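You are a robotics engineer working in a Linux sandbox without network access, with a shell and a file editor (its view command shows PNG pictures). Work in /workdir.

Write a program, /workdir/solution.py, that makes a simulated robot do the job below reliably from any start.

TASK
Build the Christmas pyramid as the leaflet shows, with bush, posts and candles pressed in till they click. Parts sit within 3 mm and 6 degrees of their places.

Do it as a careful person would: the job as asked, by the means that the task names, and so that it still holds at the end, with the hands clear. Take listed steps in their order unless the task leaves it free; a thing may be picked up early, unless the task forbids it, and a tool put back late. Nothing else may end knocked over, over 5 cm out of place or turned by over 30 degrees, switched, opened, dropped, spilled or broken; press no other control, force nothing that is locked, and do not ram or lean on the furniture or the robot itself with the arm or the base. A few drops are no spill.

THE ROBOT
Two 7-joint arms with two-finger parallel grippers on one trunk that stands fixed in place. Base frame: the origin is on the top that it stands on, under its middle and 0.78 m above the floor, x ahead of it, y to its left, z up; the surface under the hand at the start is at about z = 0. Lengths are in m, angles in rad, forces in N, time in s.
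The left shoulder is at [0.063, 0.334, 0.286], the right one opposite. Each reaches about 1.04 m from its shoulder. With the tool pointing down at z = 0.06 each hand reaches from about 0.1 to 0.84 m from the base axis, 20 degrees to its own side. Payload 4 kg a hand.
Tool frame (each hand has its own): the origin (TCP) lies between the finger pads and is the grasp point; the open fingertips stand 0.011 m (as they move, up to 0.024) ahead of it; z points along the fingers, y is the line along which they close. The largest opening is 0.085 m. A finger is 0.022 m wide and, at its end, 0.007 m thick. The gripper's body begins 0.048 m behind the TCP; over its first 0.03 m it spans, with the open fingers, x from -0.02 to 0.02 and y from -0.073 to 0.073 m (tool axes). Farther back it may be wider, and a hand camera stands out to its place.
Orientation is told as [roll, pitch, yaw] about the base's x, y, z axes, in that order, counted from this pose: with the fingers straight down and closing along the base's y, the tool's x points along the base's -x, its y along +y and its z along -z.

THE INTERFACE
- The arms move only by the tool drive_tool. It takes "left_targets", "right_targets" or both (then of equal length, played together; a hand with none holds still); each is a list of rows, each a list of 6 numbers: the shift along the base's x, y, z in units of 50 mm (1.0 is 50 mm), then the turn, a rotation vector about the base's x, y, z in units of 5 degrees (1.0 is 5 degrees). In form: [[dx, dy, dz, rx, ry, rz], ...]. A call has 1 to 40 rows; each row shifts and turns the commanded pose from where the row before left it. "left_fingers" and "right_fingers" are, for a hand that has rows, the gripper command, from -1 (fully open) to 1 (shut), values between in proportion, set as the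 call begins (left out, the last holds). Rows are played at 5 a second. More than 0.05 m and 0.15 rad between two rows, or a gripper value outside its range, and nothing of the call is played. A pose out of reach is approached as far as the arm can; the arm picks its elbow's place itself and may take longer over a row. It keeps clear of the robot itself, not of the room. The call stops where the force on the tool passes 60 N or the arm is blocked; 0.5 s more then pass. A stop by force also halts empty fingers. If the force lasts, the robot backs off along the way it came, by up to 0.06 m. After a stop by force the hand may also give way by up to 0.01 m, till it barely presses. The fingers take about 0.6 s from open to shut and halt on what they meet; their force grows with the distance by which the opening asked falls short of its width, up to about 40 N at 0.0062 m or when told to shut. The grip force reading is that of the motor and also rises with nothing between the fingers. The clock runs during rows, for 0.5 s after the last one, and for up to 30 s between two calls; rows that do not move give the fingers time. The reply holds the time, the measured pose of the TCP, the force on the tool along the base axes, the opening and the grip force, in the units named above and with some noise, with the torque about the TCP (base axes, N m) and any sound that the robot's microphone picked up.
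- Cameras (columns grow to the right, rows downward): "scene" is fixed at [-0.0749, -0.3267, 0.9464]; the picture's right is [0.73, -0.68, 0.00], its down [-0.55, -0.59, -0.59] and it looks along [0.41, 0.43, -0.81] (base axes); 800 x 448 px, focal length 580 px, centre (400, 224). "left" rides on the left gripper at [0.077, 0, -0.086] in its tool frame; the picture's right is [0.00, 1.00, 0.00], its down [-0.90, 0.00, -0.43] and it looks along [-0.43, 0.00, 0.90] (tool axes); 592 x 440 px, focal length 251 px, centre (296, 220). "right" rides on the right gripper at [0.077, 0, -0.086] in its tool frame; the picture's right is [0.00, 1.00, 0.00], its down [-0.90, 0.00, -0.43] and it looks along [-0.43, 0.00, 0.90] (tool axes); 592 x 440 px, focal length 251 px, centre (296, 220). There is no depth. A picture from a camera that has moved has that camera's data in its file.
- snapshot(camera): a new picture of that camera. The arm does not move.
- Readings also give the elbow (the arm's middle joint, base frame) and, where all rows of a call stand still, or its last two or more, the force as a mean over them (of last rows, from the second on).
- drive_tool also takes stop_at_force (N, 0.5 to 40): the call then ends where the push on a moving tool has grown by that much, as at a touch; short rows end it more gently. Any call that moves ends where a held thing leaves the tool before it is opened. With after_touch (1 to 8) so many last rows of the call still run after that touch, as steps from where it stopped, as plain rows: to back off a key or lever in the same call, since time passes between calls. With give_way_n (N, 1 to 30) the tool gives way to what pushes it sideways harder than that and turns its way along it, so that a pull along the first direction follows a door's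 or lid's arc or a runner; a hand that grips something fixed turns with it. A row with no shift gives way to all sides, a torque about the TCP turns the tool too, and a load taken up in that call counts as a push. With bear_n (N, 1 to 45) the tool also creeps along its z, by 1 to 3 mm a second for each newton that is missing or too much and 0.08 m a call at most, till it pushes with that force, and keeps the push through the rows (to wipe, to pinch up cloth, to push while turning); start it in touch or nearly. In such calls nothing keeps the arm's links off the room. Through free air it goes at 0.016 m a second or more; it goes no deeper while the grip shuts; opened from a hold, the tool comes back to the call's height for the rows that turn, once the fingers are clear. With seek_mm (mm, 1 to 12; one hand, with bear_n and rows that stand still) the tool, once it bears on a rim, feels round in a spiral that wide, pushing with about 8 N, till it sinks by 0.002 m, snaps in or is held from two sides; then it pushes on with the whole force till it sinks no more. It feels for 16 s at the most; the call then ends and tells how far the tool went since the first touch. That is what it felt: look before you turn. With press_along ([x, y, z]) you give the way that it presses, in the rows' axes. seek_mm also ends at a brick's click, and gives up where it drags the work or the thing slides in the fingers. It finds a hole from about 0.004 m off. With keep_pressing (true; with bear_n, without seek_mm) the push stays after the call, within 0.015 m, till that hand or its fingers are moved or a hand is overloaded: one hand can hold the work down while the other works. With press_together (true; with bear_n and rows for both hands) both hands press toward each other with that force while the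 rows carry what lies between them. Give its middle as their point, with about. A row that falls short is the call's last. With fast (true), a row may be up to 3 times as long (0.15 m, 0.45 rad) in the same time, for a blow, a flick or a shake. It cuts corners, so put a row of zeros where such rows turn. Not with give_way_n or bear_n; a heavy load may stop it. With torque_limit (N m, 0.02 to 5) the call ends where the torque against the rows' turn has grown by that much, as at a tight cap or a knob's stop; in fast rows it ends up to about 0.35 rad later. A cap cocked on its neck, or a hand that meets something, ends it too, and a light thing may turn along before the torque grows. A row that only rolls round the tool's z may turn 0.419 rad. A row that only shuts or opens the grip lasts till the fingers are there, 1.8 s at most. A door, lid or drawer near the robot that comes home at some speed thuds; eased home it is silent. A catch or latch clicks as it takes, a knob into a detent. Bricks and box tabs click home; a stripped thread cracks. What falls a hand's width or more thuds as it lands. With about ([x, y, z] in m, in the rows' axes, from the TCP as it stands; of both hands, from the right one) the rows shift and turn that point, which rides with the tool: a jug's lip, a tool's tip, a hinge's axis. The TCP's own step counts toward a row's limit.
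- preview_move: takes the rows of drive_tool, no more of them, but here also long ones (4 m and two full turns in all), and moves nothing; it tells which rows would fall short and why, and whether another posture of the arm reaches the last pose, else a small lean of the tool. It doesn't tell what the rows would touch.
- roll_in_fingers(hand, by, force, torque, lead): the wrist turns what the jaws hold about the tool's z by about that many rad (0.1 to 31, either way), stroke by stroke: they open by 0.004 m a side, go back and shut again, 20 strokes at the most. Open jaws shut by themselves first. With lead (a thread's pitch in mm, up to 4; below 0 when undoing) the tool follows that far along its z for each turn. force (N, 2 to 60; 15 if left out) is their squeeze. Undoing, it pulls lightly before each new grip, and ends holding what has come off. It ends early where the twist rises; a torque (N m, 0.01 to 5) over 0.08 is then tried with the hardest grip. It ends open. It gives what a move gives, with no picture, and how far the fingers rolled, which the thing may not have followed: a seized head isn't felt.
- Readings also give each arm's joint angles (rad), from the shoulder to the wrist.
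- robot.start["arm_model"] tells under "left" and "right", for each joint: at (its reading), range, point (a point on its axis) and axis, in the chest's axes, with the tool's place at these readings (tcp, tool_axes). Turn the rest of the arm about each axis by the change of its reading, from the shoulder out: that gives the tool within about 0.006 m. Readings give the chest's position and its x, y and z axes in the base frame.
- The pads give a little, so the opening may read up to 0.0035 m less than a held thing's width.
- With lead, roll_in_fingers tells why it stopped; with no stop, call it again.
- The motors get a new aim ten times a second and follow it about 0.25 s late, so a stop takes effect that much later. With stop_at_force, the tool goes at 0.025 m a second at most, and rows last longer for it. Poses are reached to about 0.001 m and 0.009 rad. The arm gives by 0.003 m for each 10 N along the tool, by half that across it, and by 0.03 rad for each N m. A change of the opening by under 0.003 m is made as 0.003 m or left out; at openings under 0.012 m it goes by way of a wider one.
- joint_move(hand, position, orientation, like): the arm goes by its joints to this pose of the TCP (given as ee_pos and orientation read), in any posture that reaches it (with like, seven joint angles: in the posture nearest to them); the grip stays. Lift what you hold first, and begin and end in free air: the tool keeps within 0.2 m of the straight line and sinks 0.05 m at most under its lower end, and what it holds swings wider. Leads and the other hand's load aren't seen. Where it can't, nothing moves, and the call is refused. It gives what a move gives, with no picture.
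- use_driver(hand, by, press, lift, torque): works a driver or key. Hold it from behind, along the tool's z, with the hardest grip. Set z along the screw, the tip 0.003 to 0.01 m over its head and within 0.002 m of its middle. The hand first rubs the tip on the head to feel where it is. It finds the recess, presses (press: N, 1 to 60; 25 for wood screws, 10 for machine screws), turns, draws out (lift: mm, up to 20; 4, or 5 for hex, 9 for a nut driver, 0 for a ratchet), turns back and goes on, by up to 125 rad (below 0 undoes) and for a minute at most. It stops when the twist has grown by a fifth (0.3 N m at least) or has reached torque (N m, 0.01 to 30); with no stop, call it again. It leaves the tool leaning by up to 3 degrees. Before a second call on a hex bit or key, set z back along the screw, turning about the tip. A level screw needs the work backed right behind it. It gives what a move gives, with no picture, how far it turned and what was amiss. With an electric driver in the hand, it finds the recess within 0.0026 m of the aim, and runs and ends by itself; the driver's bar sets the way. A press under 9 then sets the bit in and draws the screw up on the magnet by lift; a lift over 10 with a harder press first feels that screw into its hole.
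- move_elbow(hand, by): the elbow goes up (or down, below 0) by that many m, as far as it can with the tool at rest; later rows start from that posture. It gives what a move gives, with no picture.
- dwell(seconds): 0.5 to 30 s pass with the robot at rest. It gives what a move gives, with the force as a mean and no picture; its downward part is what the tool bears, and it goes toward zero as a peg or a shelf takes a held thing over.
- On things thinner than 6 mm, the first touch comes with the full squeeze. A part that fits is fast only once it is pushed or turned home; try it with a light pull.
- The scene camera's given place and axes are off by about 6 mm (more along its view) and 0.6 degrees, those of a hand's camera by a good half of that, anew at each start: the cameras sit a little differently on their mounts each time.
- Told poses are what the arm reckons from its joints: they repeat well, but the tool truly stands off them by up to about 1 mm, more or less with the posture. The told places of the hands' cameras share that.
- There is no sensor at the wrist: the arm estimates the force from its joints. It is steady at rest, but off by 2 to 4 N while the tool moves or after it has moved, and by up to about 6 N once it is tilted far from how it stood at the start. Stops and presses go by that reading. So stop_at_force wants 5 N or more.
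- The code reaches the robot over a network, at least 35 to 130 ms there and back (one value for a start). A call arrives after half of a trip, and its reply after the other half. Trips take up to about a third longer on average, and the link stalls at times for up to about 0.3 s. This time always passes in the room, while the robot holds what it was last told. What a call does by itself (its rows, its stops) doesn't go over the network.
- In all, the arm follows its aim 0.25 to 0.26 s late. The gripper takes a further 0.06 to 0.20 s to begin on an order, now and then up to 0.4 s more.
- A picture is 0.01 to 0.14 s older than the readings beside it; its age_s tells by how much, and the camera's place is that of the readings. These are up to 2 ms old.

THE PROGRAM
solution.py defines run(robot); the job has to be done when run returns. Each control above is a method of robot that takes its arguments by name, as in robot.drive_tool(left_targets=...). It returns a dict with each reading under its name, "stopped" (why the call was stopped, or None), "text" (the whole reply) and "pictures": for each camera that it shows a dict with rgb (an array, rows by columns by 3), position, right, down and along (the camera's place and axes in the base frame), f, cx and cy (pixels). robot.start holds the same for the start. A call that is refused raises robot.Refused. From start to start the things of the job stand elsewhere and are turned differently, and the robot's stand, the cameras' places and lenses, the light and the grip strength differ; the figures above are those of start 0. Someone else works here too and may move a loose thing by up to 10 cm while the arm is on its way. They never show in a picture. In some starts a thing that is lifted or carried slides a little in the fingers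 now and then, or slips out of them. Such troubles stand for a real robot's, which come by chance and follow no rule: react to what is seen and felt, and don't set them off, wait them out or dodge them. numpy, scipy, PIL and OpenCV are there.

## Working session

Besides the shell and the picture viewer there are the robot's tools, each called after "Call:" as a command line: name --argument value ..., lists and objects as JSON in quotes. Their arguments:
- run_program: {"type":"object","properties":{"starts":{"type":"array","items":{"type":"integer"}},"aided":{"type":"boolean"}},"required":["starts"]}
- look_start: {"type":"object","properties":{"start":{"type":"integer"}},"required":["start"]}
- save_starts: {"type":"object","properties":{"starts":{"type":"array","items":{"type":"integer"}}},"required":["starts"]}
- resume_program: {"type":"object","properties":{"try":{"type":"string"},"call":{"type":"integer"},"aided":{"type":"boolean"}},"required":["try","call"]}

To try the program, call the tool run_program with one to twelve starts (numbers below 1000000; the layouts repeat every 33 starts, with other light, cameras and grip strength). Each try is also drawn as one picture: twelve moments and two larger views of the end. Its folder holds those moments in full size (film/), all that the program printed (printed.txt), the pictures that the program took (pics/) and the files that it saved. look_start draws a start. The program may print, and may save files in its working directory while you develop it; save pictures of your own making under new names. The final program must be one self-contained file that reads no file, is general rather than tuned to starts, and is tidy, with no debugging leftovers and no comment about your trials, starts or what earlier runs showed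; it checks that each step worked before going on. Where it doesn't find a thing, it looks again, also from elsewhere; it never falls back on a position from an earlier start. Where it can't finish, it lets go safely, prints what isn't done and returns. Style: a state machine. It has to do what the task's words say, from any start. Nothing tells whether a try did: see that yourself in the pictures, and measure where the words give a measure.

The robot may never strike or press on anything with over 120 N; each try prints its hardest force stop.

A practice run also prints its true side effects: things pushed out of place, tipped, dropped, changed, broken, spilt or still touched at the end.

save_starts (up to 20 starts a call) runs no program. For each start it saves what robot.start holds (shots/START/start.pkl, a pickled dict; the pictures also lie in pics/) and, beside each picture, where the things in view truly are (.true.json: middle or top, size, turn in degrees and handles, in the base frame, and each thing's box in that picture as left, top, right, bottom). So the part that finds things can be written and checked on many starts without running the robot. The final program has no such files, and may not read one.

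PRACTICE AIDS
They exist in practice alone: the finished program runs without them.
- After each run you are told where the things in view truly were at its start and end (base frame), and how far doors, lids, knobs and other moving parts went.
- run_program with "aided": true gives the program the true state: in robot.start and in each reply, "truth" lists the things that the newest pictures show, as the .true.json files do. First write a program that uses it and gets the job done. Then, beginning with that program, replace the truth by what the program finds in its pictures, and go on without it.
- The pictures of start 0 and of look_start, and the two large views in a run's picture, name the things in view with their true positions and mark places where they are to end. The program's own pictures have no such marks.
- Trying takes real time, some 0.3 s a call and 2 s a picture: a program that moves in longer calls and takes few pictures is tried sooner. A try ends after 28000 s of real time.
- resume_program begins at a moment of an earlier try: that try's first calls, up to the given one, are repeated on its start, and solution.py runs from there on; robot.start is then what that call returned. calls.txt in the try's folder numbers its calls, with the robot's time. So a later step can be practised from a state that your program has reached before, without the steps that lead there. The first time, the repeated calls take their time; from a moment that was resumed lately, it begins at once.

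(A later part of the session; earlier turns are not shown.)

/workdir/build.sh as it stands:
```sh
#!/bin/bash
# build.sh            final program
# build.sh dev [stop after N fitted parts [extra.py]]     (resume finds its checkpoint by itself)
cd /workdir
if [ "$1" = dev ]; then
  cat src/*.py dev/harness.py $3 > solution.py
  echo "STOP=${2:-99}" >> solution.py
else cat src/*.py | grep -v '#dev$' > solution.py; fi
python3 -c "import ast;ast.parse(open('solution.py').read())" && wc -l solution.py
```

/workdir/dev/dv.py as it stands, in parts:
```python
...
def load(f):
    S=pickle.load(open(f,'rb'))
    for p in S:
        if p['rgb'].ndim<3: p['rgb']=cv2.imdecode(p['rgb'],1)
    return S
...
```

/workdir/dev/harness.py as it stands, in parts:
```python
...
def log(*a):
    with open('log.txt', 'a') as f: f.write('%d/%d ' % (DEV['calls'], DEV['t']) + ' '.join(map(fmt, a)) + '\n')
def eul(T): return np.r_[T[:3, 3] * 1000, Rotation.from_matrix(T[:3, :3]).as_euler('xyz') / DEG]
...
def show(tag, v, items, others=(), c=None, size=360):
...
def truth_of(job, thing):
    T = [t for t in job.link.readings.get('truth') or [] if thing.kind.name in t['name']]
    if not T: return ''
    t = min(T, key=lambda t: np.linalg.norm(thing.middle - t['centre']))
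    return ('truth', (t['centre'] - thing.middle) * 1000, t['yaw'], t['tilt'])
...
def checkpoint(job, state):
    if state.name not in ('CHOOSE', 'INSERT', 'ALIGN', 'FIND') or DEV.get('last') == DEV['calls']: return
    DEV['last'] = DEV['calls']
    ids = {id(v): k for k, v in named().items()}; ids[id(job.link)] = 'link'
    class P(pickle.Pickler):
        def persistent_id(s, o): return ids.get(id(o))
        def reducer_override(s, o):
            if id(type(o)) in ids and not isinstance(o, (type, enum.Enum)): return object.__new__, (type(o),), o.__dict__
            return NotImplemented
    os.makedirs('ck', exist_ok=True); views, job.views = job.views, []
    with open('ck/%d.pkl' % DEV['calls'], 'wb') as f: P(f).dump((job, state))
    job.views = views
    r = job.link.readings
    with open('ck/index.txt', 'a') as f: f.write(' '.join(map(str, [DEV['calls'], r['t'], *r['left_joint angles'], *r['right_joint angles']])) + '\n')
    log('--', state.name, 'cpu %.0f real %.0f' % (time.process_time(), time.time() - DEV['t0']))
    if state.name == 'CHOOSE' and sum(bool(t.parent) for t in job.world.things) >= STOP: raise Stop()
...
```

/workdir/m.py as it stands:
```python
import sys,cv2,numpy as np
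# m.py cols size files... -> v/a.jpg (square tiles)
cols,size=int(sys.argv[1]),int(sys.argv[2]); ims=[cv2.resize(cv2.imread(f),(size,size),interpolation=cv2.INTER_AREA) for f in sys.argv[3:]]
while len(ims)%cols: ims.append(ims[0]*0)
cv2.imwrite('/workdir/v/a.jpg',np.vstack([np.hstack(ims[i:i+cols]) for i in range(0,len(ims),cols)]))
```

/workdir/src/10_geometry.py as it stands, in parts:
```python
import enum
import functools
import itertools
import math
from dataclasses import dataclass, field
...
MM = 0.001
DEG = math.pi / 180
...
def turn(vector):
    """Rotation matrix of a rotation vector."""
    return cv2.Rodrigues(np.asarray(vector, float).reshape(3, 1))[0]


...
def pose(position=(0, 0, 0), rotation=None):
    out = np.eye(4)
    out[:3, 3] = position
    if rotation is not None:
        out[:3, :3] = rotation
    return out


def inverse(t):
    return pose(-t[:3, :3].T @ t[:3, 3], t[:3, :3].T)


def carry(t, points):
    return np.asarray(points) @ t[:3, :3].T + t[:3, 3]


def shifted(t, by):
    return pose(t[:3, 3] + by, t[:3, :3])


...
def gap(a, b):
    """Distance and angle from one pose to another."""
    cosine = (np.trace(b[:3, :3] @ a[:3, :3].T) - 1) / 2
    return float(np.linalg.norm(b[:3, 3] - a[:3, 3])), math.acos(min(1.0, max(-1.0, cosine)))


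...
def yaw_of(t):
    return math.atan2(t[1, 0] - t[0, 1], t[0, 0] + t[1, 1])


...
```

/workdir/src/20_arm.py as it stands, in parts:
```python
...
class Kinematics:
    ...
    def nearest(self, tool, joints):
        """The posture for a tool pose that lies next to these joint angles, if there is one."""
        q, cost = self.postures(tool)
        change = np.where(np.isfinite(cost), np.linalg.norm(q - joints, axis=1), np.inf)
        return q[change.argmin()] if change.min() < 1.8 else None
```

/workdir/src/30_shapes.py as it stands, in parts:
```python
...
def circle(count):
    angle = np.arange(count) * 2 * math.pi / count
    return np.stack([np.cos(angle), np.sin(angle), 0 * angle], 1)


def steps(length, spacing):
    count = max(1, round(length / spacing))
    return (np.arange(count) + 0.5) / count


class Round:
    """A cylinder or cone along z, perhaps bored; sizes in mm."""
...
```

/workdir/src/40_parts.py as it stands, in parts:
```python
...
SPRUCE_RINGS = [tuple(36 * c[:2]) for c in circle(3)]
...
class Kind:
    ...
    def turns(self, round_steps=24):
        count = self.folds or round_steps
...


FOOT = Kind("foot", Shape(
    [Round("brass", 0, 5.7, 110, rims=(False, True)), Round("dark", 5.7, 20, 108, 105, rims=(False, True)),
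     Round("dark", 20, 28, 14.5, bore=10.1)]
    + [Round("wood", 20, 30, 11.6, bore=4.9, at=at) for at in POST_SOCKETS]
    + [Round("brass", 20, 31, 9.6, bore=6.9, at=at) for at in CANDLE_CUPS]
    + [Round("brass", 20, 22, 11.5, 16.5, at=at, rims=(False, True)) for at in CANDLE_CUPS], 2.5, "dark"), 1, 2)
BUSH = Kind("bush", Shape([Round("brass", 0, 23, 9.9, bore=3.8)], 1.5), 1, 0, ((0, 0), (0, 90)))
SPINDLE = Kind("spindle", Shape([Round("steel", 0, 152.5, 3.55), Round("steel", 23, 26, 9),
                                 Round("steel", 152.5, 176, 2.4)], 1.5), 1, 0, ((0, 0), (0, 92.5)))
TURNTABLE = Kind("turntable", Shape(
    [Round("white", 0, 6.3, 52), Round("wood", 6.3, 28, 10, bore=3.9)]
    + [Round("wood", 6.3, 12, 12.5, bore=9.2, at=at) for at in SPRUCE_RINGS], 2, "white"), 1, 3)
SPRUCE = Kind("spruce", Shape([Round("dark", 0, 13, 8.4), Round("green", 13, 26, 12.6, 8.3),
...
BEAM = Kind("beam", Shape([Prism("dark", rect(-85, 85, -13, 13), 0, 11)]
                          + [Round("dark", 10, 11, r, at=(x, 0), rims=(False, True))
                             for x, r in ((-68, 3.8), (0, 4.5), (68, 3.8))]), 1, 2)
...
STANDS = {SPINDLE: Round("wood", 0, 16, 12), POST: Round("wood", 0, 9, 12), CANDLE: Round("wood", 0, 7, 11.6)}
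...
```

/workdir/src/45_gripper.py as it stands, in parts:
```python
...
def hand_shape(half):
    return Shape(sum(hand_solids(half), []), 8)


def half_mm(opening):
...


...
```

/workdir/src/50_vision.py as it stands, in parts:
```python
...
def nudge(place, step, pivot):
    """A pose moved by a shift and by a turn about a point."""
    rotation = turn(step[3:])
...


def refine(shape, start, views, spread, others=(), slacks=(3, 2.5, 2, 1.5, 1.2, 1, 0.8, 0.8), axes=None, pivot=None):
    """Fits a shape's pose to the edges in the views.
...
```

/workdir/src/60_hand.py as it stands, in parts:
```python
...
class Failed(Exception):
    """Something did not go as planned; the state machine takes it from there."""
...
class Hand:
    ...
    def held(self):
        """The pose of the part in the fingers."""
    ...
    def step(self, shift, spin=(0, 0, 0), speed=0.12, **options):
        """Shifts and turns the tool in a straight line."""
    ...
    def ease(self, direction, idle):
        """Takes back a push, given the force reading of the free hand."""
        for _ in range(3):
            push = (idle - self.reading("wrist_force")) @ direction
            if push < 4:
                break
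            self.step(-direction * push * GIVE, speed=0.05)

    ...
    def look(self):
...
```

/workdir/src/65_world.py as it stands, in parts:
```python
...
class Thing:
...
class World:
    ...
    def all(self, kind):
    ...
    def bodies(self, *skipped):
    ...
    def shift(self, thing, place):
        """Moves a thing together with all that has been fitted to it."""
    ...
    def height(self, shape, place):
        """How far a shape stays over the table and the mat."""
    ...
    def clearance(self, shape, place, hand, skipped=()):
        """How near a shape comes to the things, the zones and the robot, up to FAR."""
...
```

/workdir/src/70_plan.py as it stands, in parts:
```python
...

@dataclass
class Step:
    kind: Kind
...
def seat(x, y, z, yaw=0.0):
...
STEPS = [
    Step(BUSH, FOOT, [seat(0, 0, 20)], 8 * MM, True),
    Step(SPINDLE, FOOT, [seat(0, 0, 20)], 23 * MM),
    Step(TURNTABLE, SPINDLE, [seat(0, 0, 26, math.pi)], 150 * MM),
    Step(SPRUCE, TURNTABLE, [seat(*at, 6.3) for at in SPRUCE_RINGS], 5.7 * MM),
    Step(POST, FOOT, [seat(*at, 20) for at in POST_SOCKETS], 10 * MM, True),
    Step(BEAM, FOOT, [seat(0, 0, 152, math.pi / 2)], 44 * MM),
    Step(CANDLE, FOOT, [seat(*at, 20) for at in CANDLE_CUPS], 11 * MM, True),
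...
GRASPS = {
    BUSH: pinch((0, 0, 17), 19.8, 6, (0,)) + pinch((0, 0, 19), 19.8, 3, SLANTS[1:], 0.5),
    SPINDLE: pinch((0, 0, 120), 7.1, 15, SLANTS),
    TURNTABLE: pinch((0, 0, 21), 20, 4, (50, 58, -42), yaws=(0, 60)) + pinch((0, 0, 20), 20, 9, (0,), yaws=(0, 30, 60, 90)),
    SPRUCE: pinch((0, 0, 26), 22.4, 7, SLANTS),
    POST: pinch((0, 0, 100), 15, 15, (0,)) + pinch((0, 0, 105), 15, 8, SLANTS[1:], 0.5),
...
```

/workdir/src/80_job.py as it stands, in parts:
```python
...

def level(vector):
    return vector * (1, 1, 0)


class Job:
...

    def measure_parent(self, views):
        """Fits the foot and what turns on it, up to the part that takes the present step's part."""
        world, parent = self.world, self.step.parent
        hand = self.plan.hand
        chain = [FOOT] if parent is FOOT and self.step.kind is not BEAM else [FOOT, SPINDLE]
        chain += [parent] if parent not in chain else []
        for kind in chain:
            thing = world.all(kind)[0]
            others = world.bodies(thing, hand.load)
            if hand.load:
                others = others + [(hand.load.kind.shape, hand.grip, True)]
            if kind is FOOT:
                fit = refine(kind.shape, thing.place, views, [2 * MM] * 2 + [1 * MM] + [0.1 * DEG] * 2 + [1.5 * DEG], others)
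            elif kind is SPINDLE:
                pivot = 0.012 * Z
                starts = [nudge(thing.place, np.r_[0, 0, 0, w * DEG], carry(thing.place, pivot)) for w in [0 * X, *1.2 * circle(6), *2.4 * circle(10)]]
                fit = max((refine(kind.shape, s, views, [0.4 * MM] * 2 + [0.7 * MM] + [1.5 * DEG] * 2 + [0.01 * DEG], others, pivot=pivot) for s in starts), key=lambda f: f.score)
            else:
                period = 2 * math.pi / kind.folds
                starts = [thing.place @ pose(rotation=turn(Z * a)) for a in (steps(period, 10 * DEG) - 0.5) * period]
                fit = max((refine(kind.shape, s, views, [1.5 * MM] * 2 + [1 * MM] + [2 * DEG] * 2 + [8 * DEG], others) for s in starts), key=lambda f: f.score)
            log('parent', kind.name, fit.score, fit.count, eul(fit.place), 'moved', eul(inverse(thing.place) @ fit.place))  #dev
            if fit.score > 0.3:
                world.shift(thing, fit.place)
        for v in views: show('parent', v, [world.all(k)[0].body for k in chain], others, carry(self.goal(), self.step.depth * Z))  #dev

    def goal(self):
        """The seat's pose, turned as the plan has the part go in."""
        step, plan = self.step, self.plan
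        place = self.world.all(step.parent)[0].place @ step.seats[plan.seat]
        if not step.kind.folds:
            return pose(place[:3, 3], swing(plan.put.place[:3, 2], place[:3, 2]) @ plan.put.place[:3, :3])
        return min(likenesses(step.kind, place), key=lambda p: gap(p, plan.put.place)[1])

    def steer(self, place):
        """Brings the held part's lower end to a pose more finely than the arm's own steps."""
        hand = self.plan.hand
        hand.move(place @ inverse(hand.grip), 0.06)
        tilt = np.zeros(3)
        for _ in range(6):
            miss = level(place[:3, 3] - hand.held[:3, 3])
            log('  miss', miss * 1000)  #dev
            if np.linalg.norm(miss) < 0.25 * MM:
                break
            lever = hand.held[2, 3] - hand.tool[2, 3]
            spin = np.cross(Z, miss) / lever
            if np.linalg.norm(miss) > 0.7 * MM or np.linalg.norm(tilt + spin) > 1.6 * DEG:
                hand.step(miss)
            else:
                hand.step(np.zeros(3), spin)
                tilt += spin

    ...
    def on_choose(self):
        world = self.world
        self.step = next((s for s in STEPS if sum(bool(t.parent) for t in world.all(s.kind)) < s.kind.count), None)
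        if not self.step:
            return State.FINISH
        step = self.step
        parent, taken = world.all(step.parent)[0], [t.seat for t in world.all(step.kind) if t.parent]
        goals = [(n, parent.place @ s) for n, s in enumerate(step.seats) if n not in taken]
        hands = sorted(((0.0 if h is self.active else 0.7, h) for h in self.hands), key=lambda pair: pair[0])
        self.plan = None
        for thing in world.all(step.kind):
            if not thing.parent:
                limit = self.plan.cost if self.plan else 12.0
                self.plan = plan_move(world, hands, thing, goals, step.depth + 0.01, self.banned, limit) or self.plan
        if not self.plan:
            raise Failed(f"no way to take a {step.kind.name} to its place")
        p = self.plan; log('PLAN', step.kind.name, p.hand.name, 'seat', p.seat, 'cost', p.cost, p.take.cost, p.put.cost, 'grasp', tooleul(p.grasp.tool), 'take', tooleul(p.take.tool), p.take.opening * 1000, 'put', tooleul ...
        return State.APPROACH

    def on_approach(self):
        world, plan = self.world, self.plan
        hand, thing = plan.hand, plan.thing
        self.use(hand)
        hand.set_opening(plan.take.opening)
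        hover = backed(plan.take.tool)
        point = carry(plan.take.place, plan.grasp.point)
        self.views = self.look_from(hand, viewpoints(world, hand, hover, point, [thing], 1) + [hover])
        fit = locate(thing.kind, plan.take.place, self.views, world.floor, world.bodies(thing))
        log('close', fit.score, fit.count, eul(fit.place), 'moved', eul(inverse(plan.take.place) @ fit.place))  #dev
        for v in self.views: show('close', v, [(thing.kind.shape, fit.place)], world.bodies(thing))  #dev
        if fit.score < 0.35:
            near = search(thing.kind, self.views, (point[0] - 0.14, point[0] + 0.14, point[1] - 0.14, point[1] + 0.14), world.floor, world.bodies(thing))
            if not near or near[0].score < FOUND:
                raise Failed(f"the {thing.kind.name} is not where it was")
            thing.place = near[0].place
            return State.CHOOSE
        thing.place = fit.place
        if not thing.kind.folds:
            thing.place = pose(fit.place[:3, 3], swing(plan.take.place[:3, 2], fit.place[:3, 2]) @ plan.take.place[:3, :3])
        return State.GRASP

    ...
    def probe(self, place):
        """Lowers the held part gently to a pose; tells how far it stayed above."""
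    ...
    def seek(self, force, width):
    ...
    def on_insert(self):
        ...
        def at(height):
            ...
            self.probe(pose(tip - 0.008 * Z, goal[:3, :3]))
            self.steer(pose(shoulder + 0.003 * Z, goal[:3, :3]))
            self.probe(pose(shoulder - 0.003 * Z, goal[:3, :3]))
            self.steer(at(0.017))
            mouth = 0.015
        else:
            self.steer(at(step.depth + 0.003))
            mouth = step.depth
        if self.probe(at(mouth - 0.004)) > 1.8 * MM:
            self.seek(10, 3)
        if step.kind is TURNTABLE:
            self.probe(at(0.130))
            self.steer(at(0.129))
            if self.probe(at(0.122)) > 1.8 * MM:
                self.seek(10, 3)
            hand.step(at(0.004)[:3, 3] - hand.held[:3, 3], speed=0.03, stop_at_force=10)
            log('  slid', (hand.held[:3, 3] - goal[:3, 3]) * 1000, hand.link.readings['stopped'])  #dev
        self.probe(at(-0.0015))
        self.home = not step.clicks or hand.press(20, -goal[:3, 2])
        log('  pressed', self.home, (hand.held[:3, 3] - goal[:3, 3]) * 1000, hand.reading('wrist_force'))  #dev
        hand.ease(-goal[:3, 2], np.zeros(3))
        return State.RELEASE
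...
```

```bash
cd /workdir; cut -c1-220 runs/014_start0/log.txt | tail -n +14 | head -90
```

```text
48/95 PLAN bush right seat 0 cost 1.82 0.06 1.75 grasp (0 0 35 0 0 0) take (307 280 41 0 0 -42) 35.80 put (360 120 64 0 0 -75) 35.80
53/131 close 0.74 165.26 [306.8 279.2 7.9 -0.8 -1.2 -41.9] moved [0.78 -0.56 2.03 -0.81 -1.22 -0.13]
56/135 grasped 19.90 of 19.80 [-0.02 -0.33 0.15 0.27 -0.29 0.06] [0.2 -3.2 -1.5]
57/135 grip 0.80 58.97 [0.23 0.21 0.52 -0.56 -0.91 0.00] tip [-0.32 0.55 0.52]
58/137 -- ALIGN cpu 49 real 208
61/141 grip 0.72 57.89 [0.75 0.27 -0.15 0.34 -1.30 0.01] tip [-0.05 0.06 -0.16]
61/141 parent foot 0.76 394.04 [361.0 120.9 7.9 0.0 -0.0 -0.3] moved [0.62 0.54 -1.24 -0.05 0.03 0.01]
64/144 grip 0.68 57.89 [0.09 -0.18 -0.24 0.17 0.09 0.01] tip [0.14 -0.28 -0.24]
64/144 parent foot 0.68 859.96 [360.8 120.8 8.0 -0.0 -0.0 -0.2] moved [-0.22 -0.14 0.10 -0.04 0.03 0.05]
64/144 -- INSERT cpu 50 real 220
65/145   miss [-0.24 -0.15 -0.00]
66/146   miss [0.12 0.40 0.00]
67/147   miss [0.33 -0.04 -0.00]
68/148   miss [0.07 -0.08 -0.00]
69/149   probe 7.35 short 3.15 off [0.11 0.16 0.00] [-0.9 -4.4 3.8] None
70/153   ! drive_tool stopped in row 3 (right hand): it sank and bears again, or is held from two sides; the commanded pose is now the measured one None
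70/153   seek [0.68 -1.47 1.26] stopped in row 3 (right hand): it sank and bears again, or is held from two sides; the commanded pose is now the measured one None (0.00 -0.00 -0.01)
71/154   probe 2.76 short 2.16 off [0.96 -1.20 0.00] [0.3 -1.5 3.0] None
72/156   ! drive_tool None snap
72/156   pressed True [0.57 -0.25 -1.24] [-4.6 -4.8 19.4]
77/161 placed 0.72 67.78 [0.09 -0.31 2.08 0.07 -2.68 -0.01] None (truth [-0.77 -0.79 1.49] -74.00 0)
77/161 -- CHOOSE cpu 50 real 260
77/161 PLAN spindle right seat 0 cost 0.12 0.06 0.06 grasp (0 0 129 0 0 0) take (471 -130 137 0 0 -126) 23.10 put (361 121 157 0 0 -120) 23.10
83/168 close 0.62 306.11 [471.0 -129.9 8.2 0.0 -0.1 -123.0] moved [0.54 -0.31 0.18 0.01 -0.10 2.97]
86/172 grasped 8.10 of 7.10 [-0.22 0.06 -0.62 -0.18 0.03 -0.01] [-1.10 -2.50 0.70]
87/172 grip 0.62 158.57 [0.52 0.27 0.06 0.21 -0.35 0.00] tip [-0.28 -0.22 0.06]
88/174 -- ALIGN cpu 51 real 277
91/179 grip 0.63 166.37 [0.02 -0.18 -0.24 -0.12 -0.05 -0.00] tip [-0.10 0.09 -0.23]
91/179 parent foot 0.63 515.10 [361.1 119.6 8.3 -0.0 -0.0 -0.4] moved [0.34 -1.20 0.25 -0.01 -0.01 -0.15]
94/182 grip 0.60 165.26 [0.12 -0.13 -0.34 0.15 -0.07 0.00] tip [-0.04 -0.48 -0.33]
94/182 parent foot 0.60 1082.04 [360.8 120.1 8.7 -0.0 -0.0 -0.3] moved [-0.30 0.56 0.42 0.02 -0.01 0.11]
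94/182 -- INSERT cpu 51 real 289
95/183   miss [-0.08 0.15 0.00]
96/184   probe 6.85 short 3.35 off [1.27 -0.35 0.00] [0.2 -2.7 4.7] None
97/191   ! drive_tool stopped in row 3 (right hand): it sank and bears again, or is held from two sides; the commanded pose is now the measured one None
97/191   seek [0.8 1.1 6.8] stopped in row 3 (right hand): it sank and bears again, or is held from two sides; the commanded pose is now the measured one None (-0.00 0.00 -0.02)
98/192   probe 8.27 short 7.68 off [1.53 2.76 0.00] [0.3 -2.7 8.4] None
98/192   pressed True [1.5 2.8 6.2] [0.3 -2.7 8.4]
103/198 placed 0.68 196.51 [-0.51 -0.07 1.85 0.02 0.08 -0.00] None (truth [-0.7 -0.1 3.3] -82.00 0)
103/198 -- CHOOSE cpu 52 real 335
103/198 PLAN turntable right seat 0 cost 3.41 0.62 1.39 grasp (-13 0 36 0 -42 0) take (488 -231 44 0 -42 -39) 36.00 put (354 109 91 0 -42 60) 36.00
110/210 close 0.71 706.71 [498.4 -239.1 7.9 0.0 -0.1 -39.6] moved [-0.38 0.51 -0.22 0.04 -0.07 -0.21]
113/214 grasped 19.90 of 20.00 [-0.46 -0.08 -0.41 0.08 -0.04 0.08] [1.10 -1.10 -1.60]
114/214 grip 0.71 325.52 [-0.61 0.50 0.11 0.50 -0.07 -0.25] tip [-0.66 0.13 0.13]
115/215 -- ALIGN cpu 54 real 361
116/219 REFUSED joint_move was refused: it found no way there; nothing moved
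116/219 skipped view joint_move was refused: it found no way there; nothing moved
119/226 grip 0.63 327.35 [-0.27 -0.20 0.10 -0.20 0.01 -0.11] tip [-0.26 -0.10 0.10]
119/226 parent foot 0.73 197.91 [359.9 121.1 7.9 -0.0 -0.0 -0.3] moved [-0.88 0.96 -0.79 -0.01 0.00 -0.08]
119/226 parent spindle 0.70 187.19 [360.7 121.4 27.8 2.7 3.3 -120.2] moved [-0.6 0.6 -0.0 2.7 3.3 0.1]
120/228 -- INSERT cpu 56 real 383
121/229   miss [-0.01 -0.18 -0.00]
122/231   probe 7.83 short 6.92 off [1.68 2.73 0.00] [-0.5 -2.2 8.3] None
123/247   seek [-8.4 -3.5 152.7] None None (-0.00 -0.00 0.00)
124/249   probe 22.92 short -4.00 off [0.13 -2.41 -0.00] [-2.5 -6.2 0.3] None
126/251   miss [0.17 -0.61 0.00]
127/252   miss [0.35 0.40 0.00]
128/253   miss [-0.28 0.02 -0.00]
129/254   miss [-0.28 0.02 -0.00]
130/255   miss [-0.14 -0.81 -0.00]
131/256   miss [0.13 -0.17 -0.00]
132/257   probe 7.19 short 1.82 off [0.05 0.22 0.00] [-2.2 -6.5 2.5] None
133/270   seek [-4.0 -2.3 42.2] None None None
134/271   ! drive_tool stopped in row 4 (right hand): the force on the tool changed by as much as was asked; the commanded pose now lies on the row's line, as far along as the tool got None
134/271   slid [-2.3 -1.2 35.0] stopped in row 4 (right hand): the force on the tool changed by as much as was asked; the commanded pose now lies on the row's line, as far along as the tool got
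135/274   ! drive_tool stopped in row 10 (right hand): the force on the tool passed its limit at 63 N (the readings are from after the stop); the commanded pose is now the measured one None
135/274   probe 36.61 short 34.17 off [-1.58 -0.59 0.00] [-1.5 -3.7 -2.6] None
135/274   pressed True [-1.5 -0.5 32.6] [-1.5 -3.7 -2.6]
138/277 placed 0.05 391.90 [-0.27 0.78 -0.16 0.29 -0.74 -0.10] None (truth [8.1 -17.3 14.3] -15.00 78)
138/277 -- CHOOSE cpu 56 real 533
138/277 PLAN spruce right seat 1 cost 1.92 0.35 0.73 grasp (-7 0 41 0 -25 0) take (188 -115 51 0 -25 -73) 38.40 put (313 122 98 3 -28 -17) 38.40
144/318 close 0.60 255.56 [189.1 -122.1 9.1 0.0 -0.0 -73.8] moved [0.25 -1.56 -0.96 0.02 -0.01 -1.14]
148/323 grasped 22.40 of 22.40 [0.06 -0.17 -0.27 -0.06 -0.09 -0.15] [-0.20 -1.20 0.70]
149/323 grip 0.62 108.56 [0.01 0.57 0.61 0.38 -0.02 -0.18] tip [-0.01 0.27 0.62]
150/325 -- ALIGN cpu 119 real 640
154/334 grip 0.63 107.62 [-0.63 -0.14 0.72 -0.11 -0.55 0.05] tip [-1.02 -0.05 0.83]
154/334 parent foot 0.05 371.14 [359.4 119.8 8.0 -0.0 -0.0 -0.1] moved [-0.56 -1.33 0.08 -0.00 0.00 0.24]
154/334 parent spindle 0.29 161.49 [360.0 121.1 27.6 0.6 1.3 -120.3] moved [0.65 -0.51 -0.19 -2.14 -2.01 0.01]
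154/334 parent turntable 0.08 464.70 [359.0 121.6 53.7 1.2 -5.0 22.6] moved [0.8 0.3 -0.1 1.4 -0.7 -37.1]
159/341 grip 0.58 108.65 [-0.09 -0.42 0.44 -0.07 -0.24 0.03] tip [-0.27 -0.36 0.49]
159/341 parent foot 0.06 790.92 [360.0 121.0 7.2 -0.0 -0.0 0.2] moved [0.09 -0.11 -0.68 -0.01 0.02 0.55]
159/341 parent spindle 0.29 200.52 [360.0 121.0 27.7 0.7 1.2 -120.3] moved [0.71 -0.47 -0.11 -2.00 -2.07 0.02]
159/341 parent turntable 0.08 722.17 [359.5 119.6 53.4 0.0 -2.8 12.1] moved [-0.6 -1.0 -0.4 -0.6 1.4 -47.6]
159/341 -- INSERT cpu 122 real 671
160/343   miss [0.73 -0.43 -0.00]
161/344   miss [0.03 0.55 0.00]
162/345   miss [0.05 0.15 0.00]
163/346   probe 6.99 short -0.21 off [-0.54 0.37 -0.00] [1.00 -0.30 0.20] None
164/347   probe 2.99 short -0.00 off [-0.66 0.19 -0.00] [-0.10 -0.90 0.90] None
164/347   pressed True [-0.56 0.23 -1.54] [-0.10 -0.90 0.90]
```

```bash
cd /workdir; ls runs/014_start0/o | tr '\n' ' '; python3 m.py 5 360 $(ls runs/014_start0/o/* | sed -n '9,28p')
```

```text
0053_001_close.jpg 0053_002_close.jpg 0057_003_grip.jpg 0061_004_grip.jpg 0061_005_parent.jpg 0064_006_grip.jpg 0064_007_parent.jpg 0064_008_parent.jpg 0077_009_placed.jpg 0083_010_close.jpg 0083_011_close.jpg 0087_012_grip.jpg 0091_013_grip.jpg 0091_014_parent.jpg 0094_015_grip.jpg 0094_016_parent.jpg 0094_017_parent.jpg 0103_018_placed.jpg 0110_019_close.jpg 0110_020_close.jpg 0114_021_grip.jpg 0119_022_grip.jpg 0119_023_parent.jpg 0138_024_placed.jpg 0144_025_close.jpg 0144_026_close.jpg 0149_027_grip.jpg 0154_028_grip.jpg 0154_029_parent.jpg 0159_030_grip.jpg 0159_031_parent.jpg 0159_032_parent.jpg 0167_033_placed.jpg 0174_034_close.jpg 0174_035_close.jpg 0178_036_grip.jpg 
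```

View /workdir/v/a.jpg

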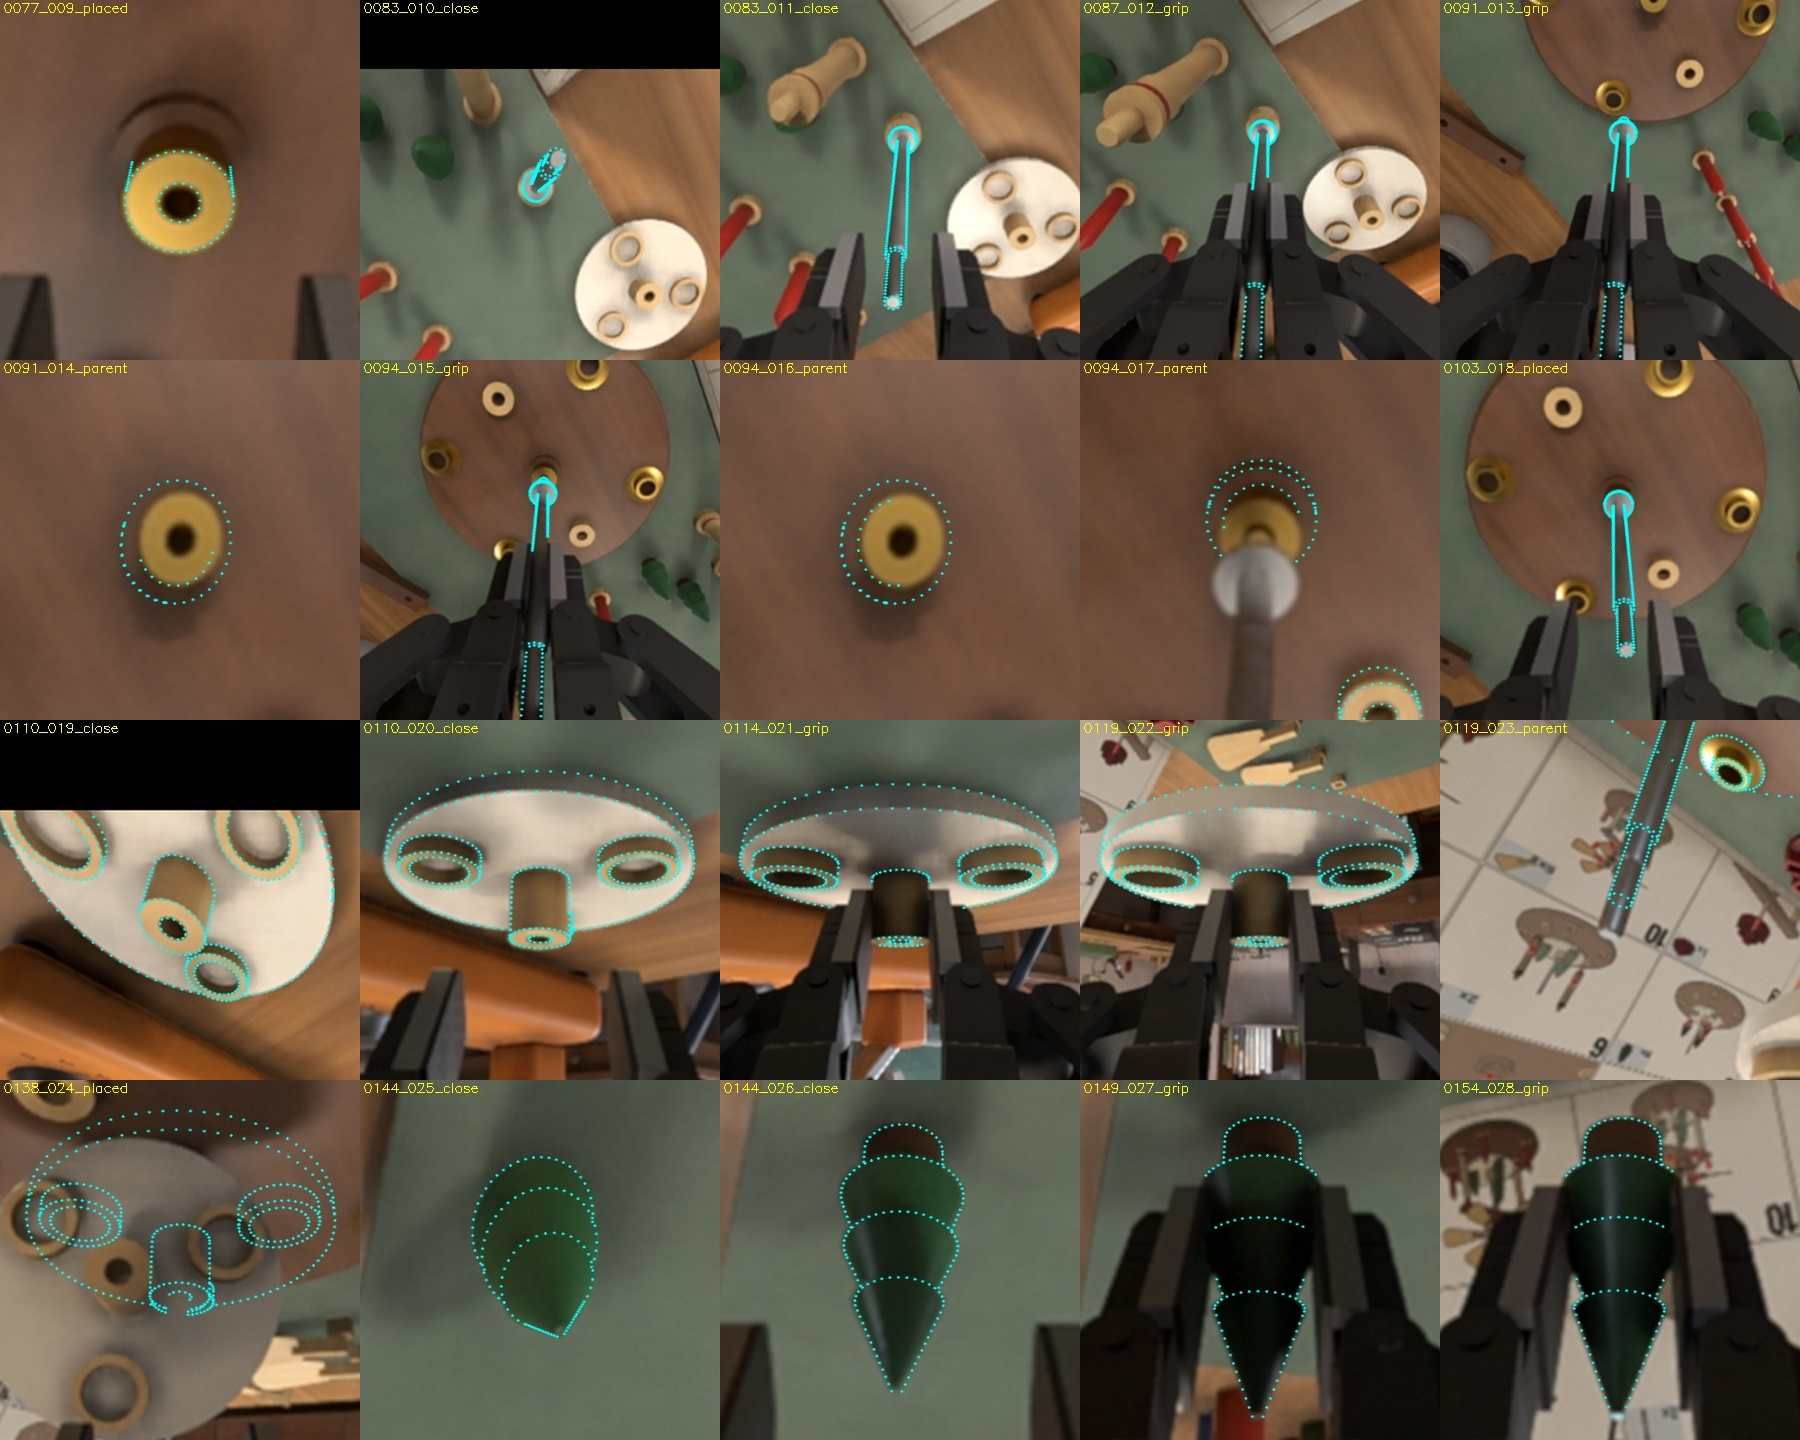

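```bash
cd /workdir; python3 - <<'E'
import json,glob
seen={}
for f in sorted(glob.glob('shots/*/*.true.json')+glob.glob('shots/*/pics/*.true.json')):
    d=json.load(open(f)); d=d if isinstance(d,list) else d.get('things',d)
    for t in d:
        if t['name'] not in seen: seen[t['name']]=t; print(t)
E
ls runs/014_start7 runs/014_start7/pics | head -30
```

```text
{'name': 'pyramid foot', 'centre': [0.36, 0.12, 0.025], 'size': [0.22, 0.22, 0.031], 'yaw': -90.0, 'tilt': 0, 'foot_top_z': [0.009, 0.04], 'box': [0, 0, 149, 151]}
{'name': 'steel spindle', 'centre': [0.47, -0.13, 0.097], 'size': [0.018, 0.018, 0.176], 'yaw': -90.0, 'tilt': 0, 'foot_top_z': [0.009, 0.185]}
{'name': 'white turntable', 'centre': [0.497, -0.24, 0.023], 'size': [0.104, 0.104, 0.028], 'yaw': -69.0, 'tilt': 0, 'foot_top_z': [0.009, 0.037]}
{'name': 'turned spruce', 'centre': [0.402, -0.032, 0.038], 'size': [0.026, 0.026, 0.058], 'yaw': -90.0, 'tilt': 0, 'foot_top_z': [0.009, 0.067]}
{'name': 'cross beam', 'centre': [0.126, 0.129, 0.011], 'size': [0.17, 0.026, 0.011], 'yaw': -68.0, 'tilt': 7, 'foot_top_z': [0.0, 0.022]}
{'name': 'red hub', 'centre': [0.455, 0.27, 0.027], 'size': [0.058, 0.058, 0.036], 'yaw': -90.0, 'tilt': 0, 'foot_top_z': [0.009, 0.045], 'box': [169, 113, 220, 162]}
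{'name': 'wooden vane', 'centre': [0.185, 0.574, 0.007], 'size': [0.037, 0.105, 0.03], 'yaw': -102.0, 'tilt': 33, 'foot_top_z': [-0.024, 0.037]}
{'name': 'brass bush', 'centre': [0.306, 0.279, 0.021], 'size': [0.02, 0.02, 0.023], 'yaw': -42.0, 'tilt': 0, 'foot_top_z': [0.009, 0.032]}
{'name': 'turned post', 'centre': [0.47, -0.01, 0.083], 'size': [0.017, 0.017, 0.147], 'yaw': -90.0, 'tilt': 0, 'foot_top_z': [0.009, 0.156]}
runs/014_start7:
calls.txt
ck
film
film.png
log.txt
o
pics
printed.txt
solution.py

runs/014_start7/pics:
000_left.json
000_left.png
000_right.json
000_right.png
000_scene.json
000_scene.png
005_left.json
005_left.png
007_left.json
007_left.png
010_left.json
010_left.png
012_left.json
012_left.png
015_left.json
015_left.png
018_left.json
018_left.png
```

View /workdir/runs/014_start7/film.png

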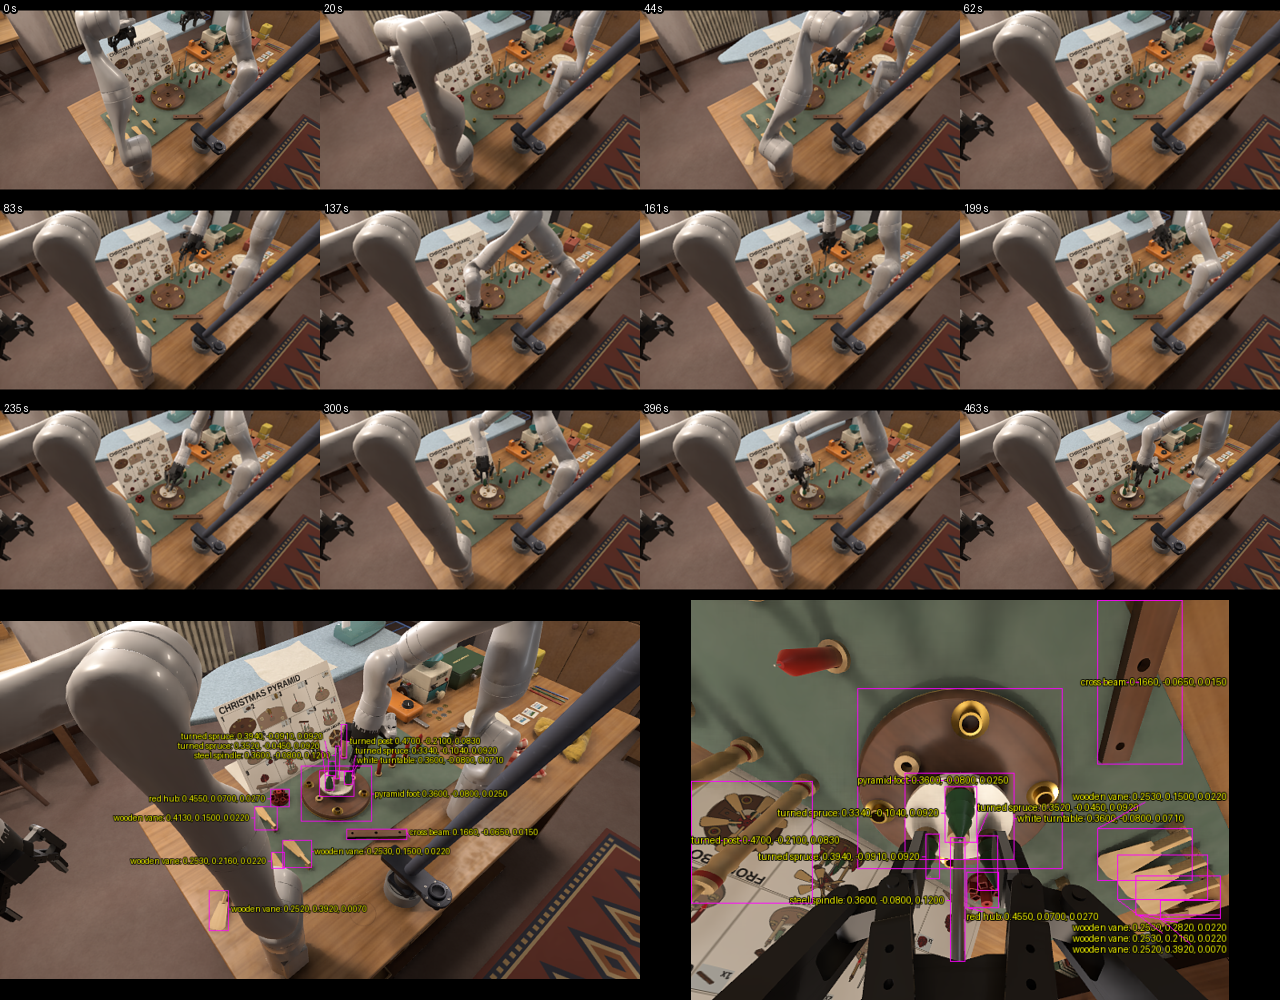

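```bash
cd /workdir; python3 - <<'E'
p='src/40_parts.py'; s=open(p).read()
s=s.replace('Round("steel", 23, 26, 9)','Round("steel", 22, 25, 9)').replace('Round("white", 0, 6.3, 52), Round("wood", 6.3, 28','Round("white", 0, 6, 52), Round("wood", 6, 28').replace('Round("wood", 6.3, 12, 12.5','Round("wood", 6, 12, 12.5')
open(p,'w').write(s)
p='src/70_plan.py'; s=open(p).read()
s=s.replace("Step(SPINDLE, FOOT, [seat(0, 0, 20)], 23 * MM)","Step(SPINDLE, FOOT, [seat(0, 0, 23)], 20 * MM)").replace("[seat(0, 0, 26, math.pi)], 150 * MM","[seat(0, 0, 25, math.pi)], 151 * MM").replace("[seat(*at, 6.3) for at in SPRUCE_RINGS], 5.7 * MM","[seat(*at, 6) for at in SPRUCE_RINGS], 6 * MM").replace("math.pi / 2)], 44 * MM","math.pi / 2)], 47 * MM")
a=s.index("@dataclass\nclass Reach")
s=s[:a]+'''@dataclass(order=True)
class Stance:
    """One way for a hand to stand at a part."""
    cost: float
    opening: float      # zero until the room round it has been judged
    thing: Thing = field(compare=False)
    seat: int = field(compare=False)
    place: np.ndarray = field(compare=False)
    tool: np.ndarray = field(compare=False)


@dataclass
class Plan:
    hand: Hand
    grasp: Grasp
    take: Stance
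    put: Stance         # without a seat where the part is only set down to be gripped anew
    cost: float


BACK = 0.05


def backed(tool, distance=BACK):
    return tool @ pose(-distance * Z)


def likenesses(kind, place):
    return [place @ spin for spin in kind.turns()]


class Stances:
    """The stances for one hand and grasp, cheapest first, each judged only when its turn comes."""

    def __init__(self, world, hand, grasp, sites, rise, banned):
        self.world, self.hand, self.grasp, self.sites, self.rise, self.banned = world, hand, grasp, sites, rise, banned
        self.queue = None

    @property
    def bound(self):
        return 0.0 if self.queue is None else self.queue[0].cost if self.queue else math.inf

    @property
    def best(self):
        return self.queue[0] if self.queue and self.queue[0].opening else None

    def advance(self):
        if self.queue is None:
            self.queue = sorted(self.reachable())
            return
        stance = heapq.heappop(self.queue)
        extra, stance.opening = min(self.openings(stance), default=(math.inf, 0.0))
        stance.cost += extra
        if stance.opening:
            heapq.heappush(self.queue, stance)

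    def reachable(self):
        for thing, number, site, extra in self.sites:
            for place in likenesses(thing.kind, site):
                tool = place @ self.grasp.tool
                if tool[2, 2] < -0.35 and not any(h is self.hand and sum(gap(tool, t)) < 0.2 for h, t in self.banned):
                    joints, cost = self.hand.arm.best(tool)
                    if cost < 8:
                        cost += extra + 0.1 * abs(joints - self.hand.joints).max() + 0.8 * (1 + tool[2, 2])
                        yield Stance(cost, 0.0, thing, number, place, tool)

    def room(self, opening, tools, thing):
        shape, least = hand_shape(half_mm(opening)), math.inf
        for tool in tools:
            least = min(least, self.world.clearance(shape, tool, self.hand, [thing]))
            if least < 1.5 * MM or self.world.height(shape, tool) < 1.2 * MM:
                return 0.0
        return least

    def openings(self, stance):
        """The openings that have room at a stance, and what their nearness to other things costs."""
        tool, arm = stance.tool, self.hand.arm
        least = self.room(self.grasp.width, [shifted(tool, s * self.rise * Z) for s in (0, 1, 0.3, 0.6)], stance.thing)
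        joints = arm.best(tool)[0]
        if not least or any(arm.nearest(t, joints) is None for t in (backed(tool), shifted(tool, (self.rise + 0.04) * Z))):
            return
        for slack in (8 * MM, 5 * MM, 3 * MM):
            opening = self.grasp.width + 2 * slack
            room = min(least, self.room(opening, [backed(tool, d) for d in (0, 0.015, 0.03, BACK)], stance.thing))
            if room:
                yield 3 * max(0.0, 1 - room / 0.012) ** 2 + 60 * (8 * MM - slack), opening
            if room >= min(least, 0.008):
                return


def lift_of(kind):
    """How far a part is lifted straight up to clear its stand."""
    return 0.03 if kind in STANDS else 0.025


def plan_move(world, hands, takes, puts, rise, banned, limit=12.0):
    """The cheapest plan between sites, each of which is a thing, a seat's number, a pose and a cost."""
    kind = takes[0][0].kind
    ways = [(grasp.cost + extra, Stances(world, hand, grasp, takes, lift_of(kind), banned),
             Stances(world, hand, grasp, puts, rise, banned)) for grasp in GRASPS[kind] for extra, hand in hands]
    while True:
        cost, take, put = min(((c + t.bound + p.bound, t, p) for c, t, p in ways), key=lambda way: way[0])
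        if cost > limit:
            return None
        if take.best and put.best:
            return Plan(take.hand, take.grasp, take.best, put.best, cost)
        (take if not take.best and (put.best or take.bound <= put.bound) else put).advance()
'''
open(p,'w').write(s)
p='src/10_geometry.py'; s=open(p).read()
s=s.replace("import functools\n","import functools\nimport heapq\n"); open(p,'w').write(s)

p='src/80_job.py'; s=open(p).read()
s=s.replace("plan.thing","plan.take.thing").replace("plan.seat","plan.put.seat")
a=s.index("        goals = [(n, parent"); b=s.index("        if not self.plan:\n")
s=s[:a]+'''        loose = [t for t in world.all(step.kind) if not t.parent]
        puts = [(loose[0], n, parent.place @ s, 0.0) for n, s in enumerate(step.seats) if n not in taken]
        hands = [(0.0 if h is self.active else 0.7, h) for h in self.hands]
        self.plan = plan_move(world, hands, [(t, None, t.place, 0.0) for t in loose], puts, step.depth + 0.01, self.banned)
'''+s[b:]
s=s.replace("p.seat,","p.put.seat,")
a=s.index("    def measure_parent"); b=s.index("    def goal(self)")
s=s[:a]+'''    def refit(self, thing, views, starts, spread, pivot=None):
        others = self.world.bodies(thing, self.active.load)
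        if self.active.load:
            others.append((self.active.load.kind.shape, self.active.grip, True))
        fit = max((refine(thing.kind.shape, start, views, spread, others, pivot=pivot) for start in starts), key=lambda f: f.score)
        log('refit', thing.kind.name, fit.score, fit.count, eul(fit.place), 'moved', eul(inverse(thing.place) @ fit.place), truth_of(self, Thing(thing.kind, fit.place)))  #dev
        for v in views: show('refit', v, [(thing.kind.shape, fit.place)], others, carry(self.goal(), self.step.depth * Z))  #dev
        if fit.score > 0.3:
            self.world.shift(thing, fit.place)

    def measure_parent(self, views):
        """Fits the foot and what turns on it, up to the part that takes the present step's part."""
        world, parent, foot = self.world, self.step.parent, self.foot
        self.refit(foot, views, [foot.place], [2 * MM] * 2 + [0.7 * MM] + [0.05 * DEG] * 2 + [1.5 * DEG])
        if parent is SPINDLE or self.step.kind is BEAM:
            upright, pivot = foot.place @ seat(0, 0, 23), 0.01 * Z
            starts = [nudge(upright, np.r_[0, 0, 0, lean * DEG], carry(upright, pivot)) for lean in [0 * X, *circle(6)]]
            self.refit(world.all(SPINDLE)[0], views, starts, [0.3 * MM] * 3 + [0.6 * DEG] * 2 + [0.01 * DEG], pivot)
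        elif parent is not FOOT:
            rotor, period = world.all(parent)[0], 2 * math.pi / parent.folds
            centre = carry(foot.place @ seat(0, 0, 23), rotor_seat(parent)[:3, 3])
            starts = [pose(centre, turn(Z * (yaw_of(rotor.place) + a))) for a in (steps(period, 12 * DEG) - 0.5) * period]
            self.refit(rotor, views, starts, [1 * MM] * 2 + [0.5 * MM] + [1 * DEG] * 2 + [8 * DEG])

'''+s[b:]
s=s.replace("def level(vector):","def rotor_seat(kind):\n    return next(step.seats[0] for step in STEPS if step.kind is kind)\n\n\ndef level(vector):")
s=s.replace("thing.place, thing.parent, thing.seat = self.goal(), world.all(step.parent)[0], plan.put.seat","thing.parent, thing.seat = world.all(step.parent)[0], plan.put.seat\n        thing.place = thing.parent.place @ step.seats[thing.seat]")
s=s.replace("""        for _ in range(6):
            miss""","""        for _ in range(3):
            miss""").replace("if np.linalg.norm(miss) < 0.25 * MM:","if np.linalg.norm(miss) < 0.4 * MM:").replace("if np.linalg.norm(miss) > 0.7 * MM or np.linalg.norm(tilt + spin) > 1.6 * DEG:","if np.linalg.norm(miss) > 0.7 * MM or np.linalg.norm(tilt + spin) > 1.6 * DEG or abs(lever) > 0.07:")
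s=s.replace("""            self.probe(at(0.130))
            self.steer(at(0.129))
            if self.probe(at(0.122))""","""            self.probe(at(0.131))
            self.steer(at(0.130))
            if self.probe(at(0.123))""")
s=s.replace("""        if self.probe(at(mouth - 0.004)) > 1.8 * MM:
            self.seek(10, 3)
""","""        if self.probe(at(mouth - 0.004)) > 1.8 * MM:
            self.seek(10, 3)
            if (hand.held[:3, 3] - goal[:3, 3]) @ goal[:3, 2] > mouth - 1.5 * MM:
                hand.look()  #dev
                raise Failed("not in")
""")
open(p,'w').write(s)
p='dev/harness.py'; s=open(p).read()
s=s.replace("P(f).dump((job, state))","job.saved = {k: v for k, v in job.link.readings.items() if k != 'pictures'}; P(f).dump((job, state))")
s=s.replace("    if not T: return ''\n","    if not T or thing.kind.name == 'vane holder': return ''\n")
open(p,'w').write(s)
E
grep -n "plan.take.thing\|\.thing" src/80_job.py | head -20; ./build.sh dev 14
```

```text
164:        world.things = [self.foot]
172:                    world.things.append(Thing(kind, fit.place))
196:        hand, thing = plan.hand, plan.take.thing
218:        hand, thing, grasp = plan.hand, plan.take.thing, plan.grasp
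308:        hand, thing = plan.hand, plan.take.thing
322:        hand, thing = self.plan.hand, self.plan.take.thing
1706 solution.py
```

Call:
resume_program --try "014_start7" --call 228 --aided true

```text
start 7: the program ran to its end; ended at 463 s after 0 calls; force stops 0; side effects: none; picture: runs/015_start7/film.png
truly, at the start (base frame, m): pyramid foot middle [0.36, -0.08, 0.025], turned -90.0 degrees; steel spindle middle [0.47, -0.33, 0.097], turned -90.0 degrees; white turntable middle [0.442, -0.423, 0.023], turned -90.0 degrees; turned spruce middle [0.402, -0.232, 0.038], turned -90.0 degrees; turned spruce middle [0.421, -0.289, 0.038], turned -91.0 degrees; turned spruce middle [0.22, -0.415, 0.038], turned -128.0 degrees; cross beam middle [0.166, -0.065, 0.015], turned 52.0 degrees; red hub middle [0.455, 0.07, 0.027], turned -90.0 degrees; wooden vane middle [0.253, 0.282, 0.022], turned -90.0 degrees; wooden vane middle [0.253, 0.216, 0.022], turned -90.0 degrees; wooden vane middle [0.253, 0.15, 0.022], turned -90.0 degrees; wooden vane middle [0.413, 0.282, 0.022], turned -90.0 degrees; wooden vane middle [0.252, 0.392, 0.007], turned 48.0 degrees; wooden vane middle [0.413, 0.15, 0.022], turned -90.0 degrees; brass bush middle [0.266, 0.102, 0.021], turned -168.0 degrees; turned post middle [0.47, -0.21, 0.083], turned -90.0 degrees
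truly, at the end (base frame, m): pyramid foot middle [0.36, -0.08, 0.025], turned -90.0 degrees; steel spindle middle [0.36, -0.08, 0.12], turned -85.0 degrees; white turntable middle [0.36, -0.08, 0.071], turned -168.0 degrees; turned spruce middle [0.352, -0.045, 0.092], turned -134.0 degrees; turned spruce middle [0.394, -0.091, 0.092], turned -32.0 degrees; turned spruce middle [0.334, -0.104, 0.092], turned 130.0 degrees; cross beam middle [0.166, -0.065, 0.015], turned 52.0 degrees; red hub middle [0.455, 0.07, 0.027], turned -90.0 degrees; wooden vane middle [0.253, 0.282, 0.022], turned -90.0 degrees; wooden vane middle [0.253, 0.216, 0.022], turned -90.0 degrees; wooden vane middle [0.253, 0.15, 0.022], turned -90.0 degrees; wooden vane middle [0.413, 0.282, 0.022], turned -90.0 degrees; wooden vane middle [0.252, 0.392, 0.007], turned 48.0 degrees; wooden vane middle [0.413, 0.15, 0.022], turned -90.0 degrees; turned post middle [0.47, -0.21, 0.083], turned -90.0 degrees; turned post middle [0.47, -0.27, 0.083], turned -90.0 degrees
^^^^^^^^^^^^^^^^^^^^^^^
  File "solution.py", line 1683, in restore
    return U(open(path, 'rb')).load()
           ~~~~~~~~~~~~~~~~~~~~~~~~^^
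  File "solution.py", line 1682, in persistent_load
    def persistent_load(s, k): return d[k]
                                      ~^^^
KeyError: 'Reach'

cpu 1 real 617
```

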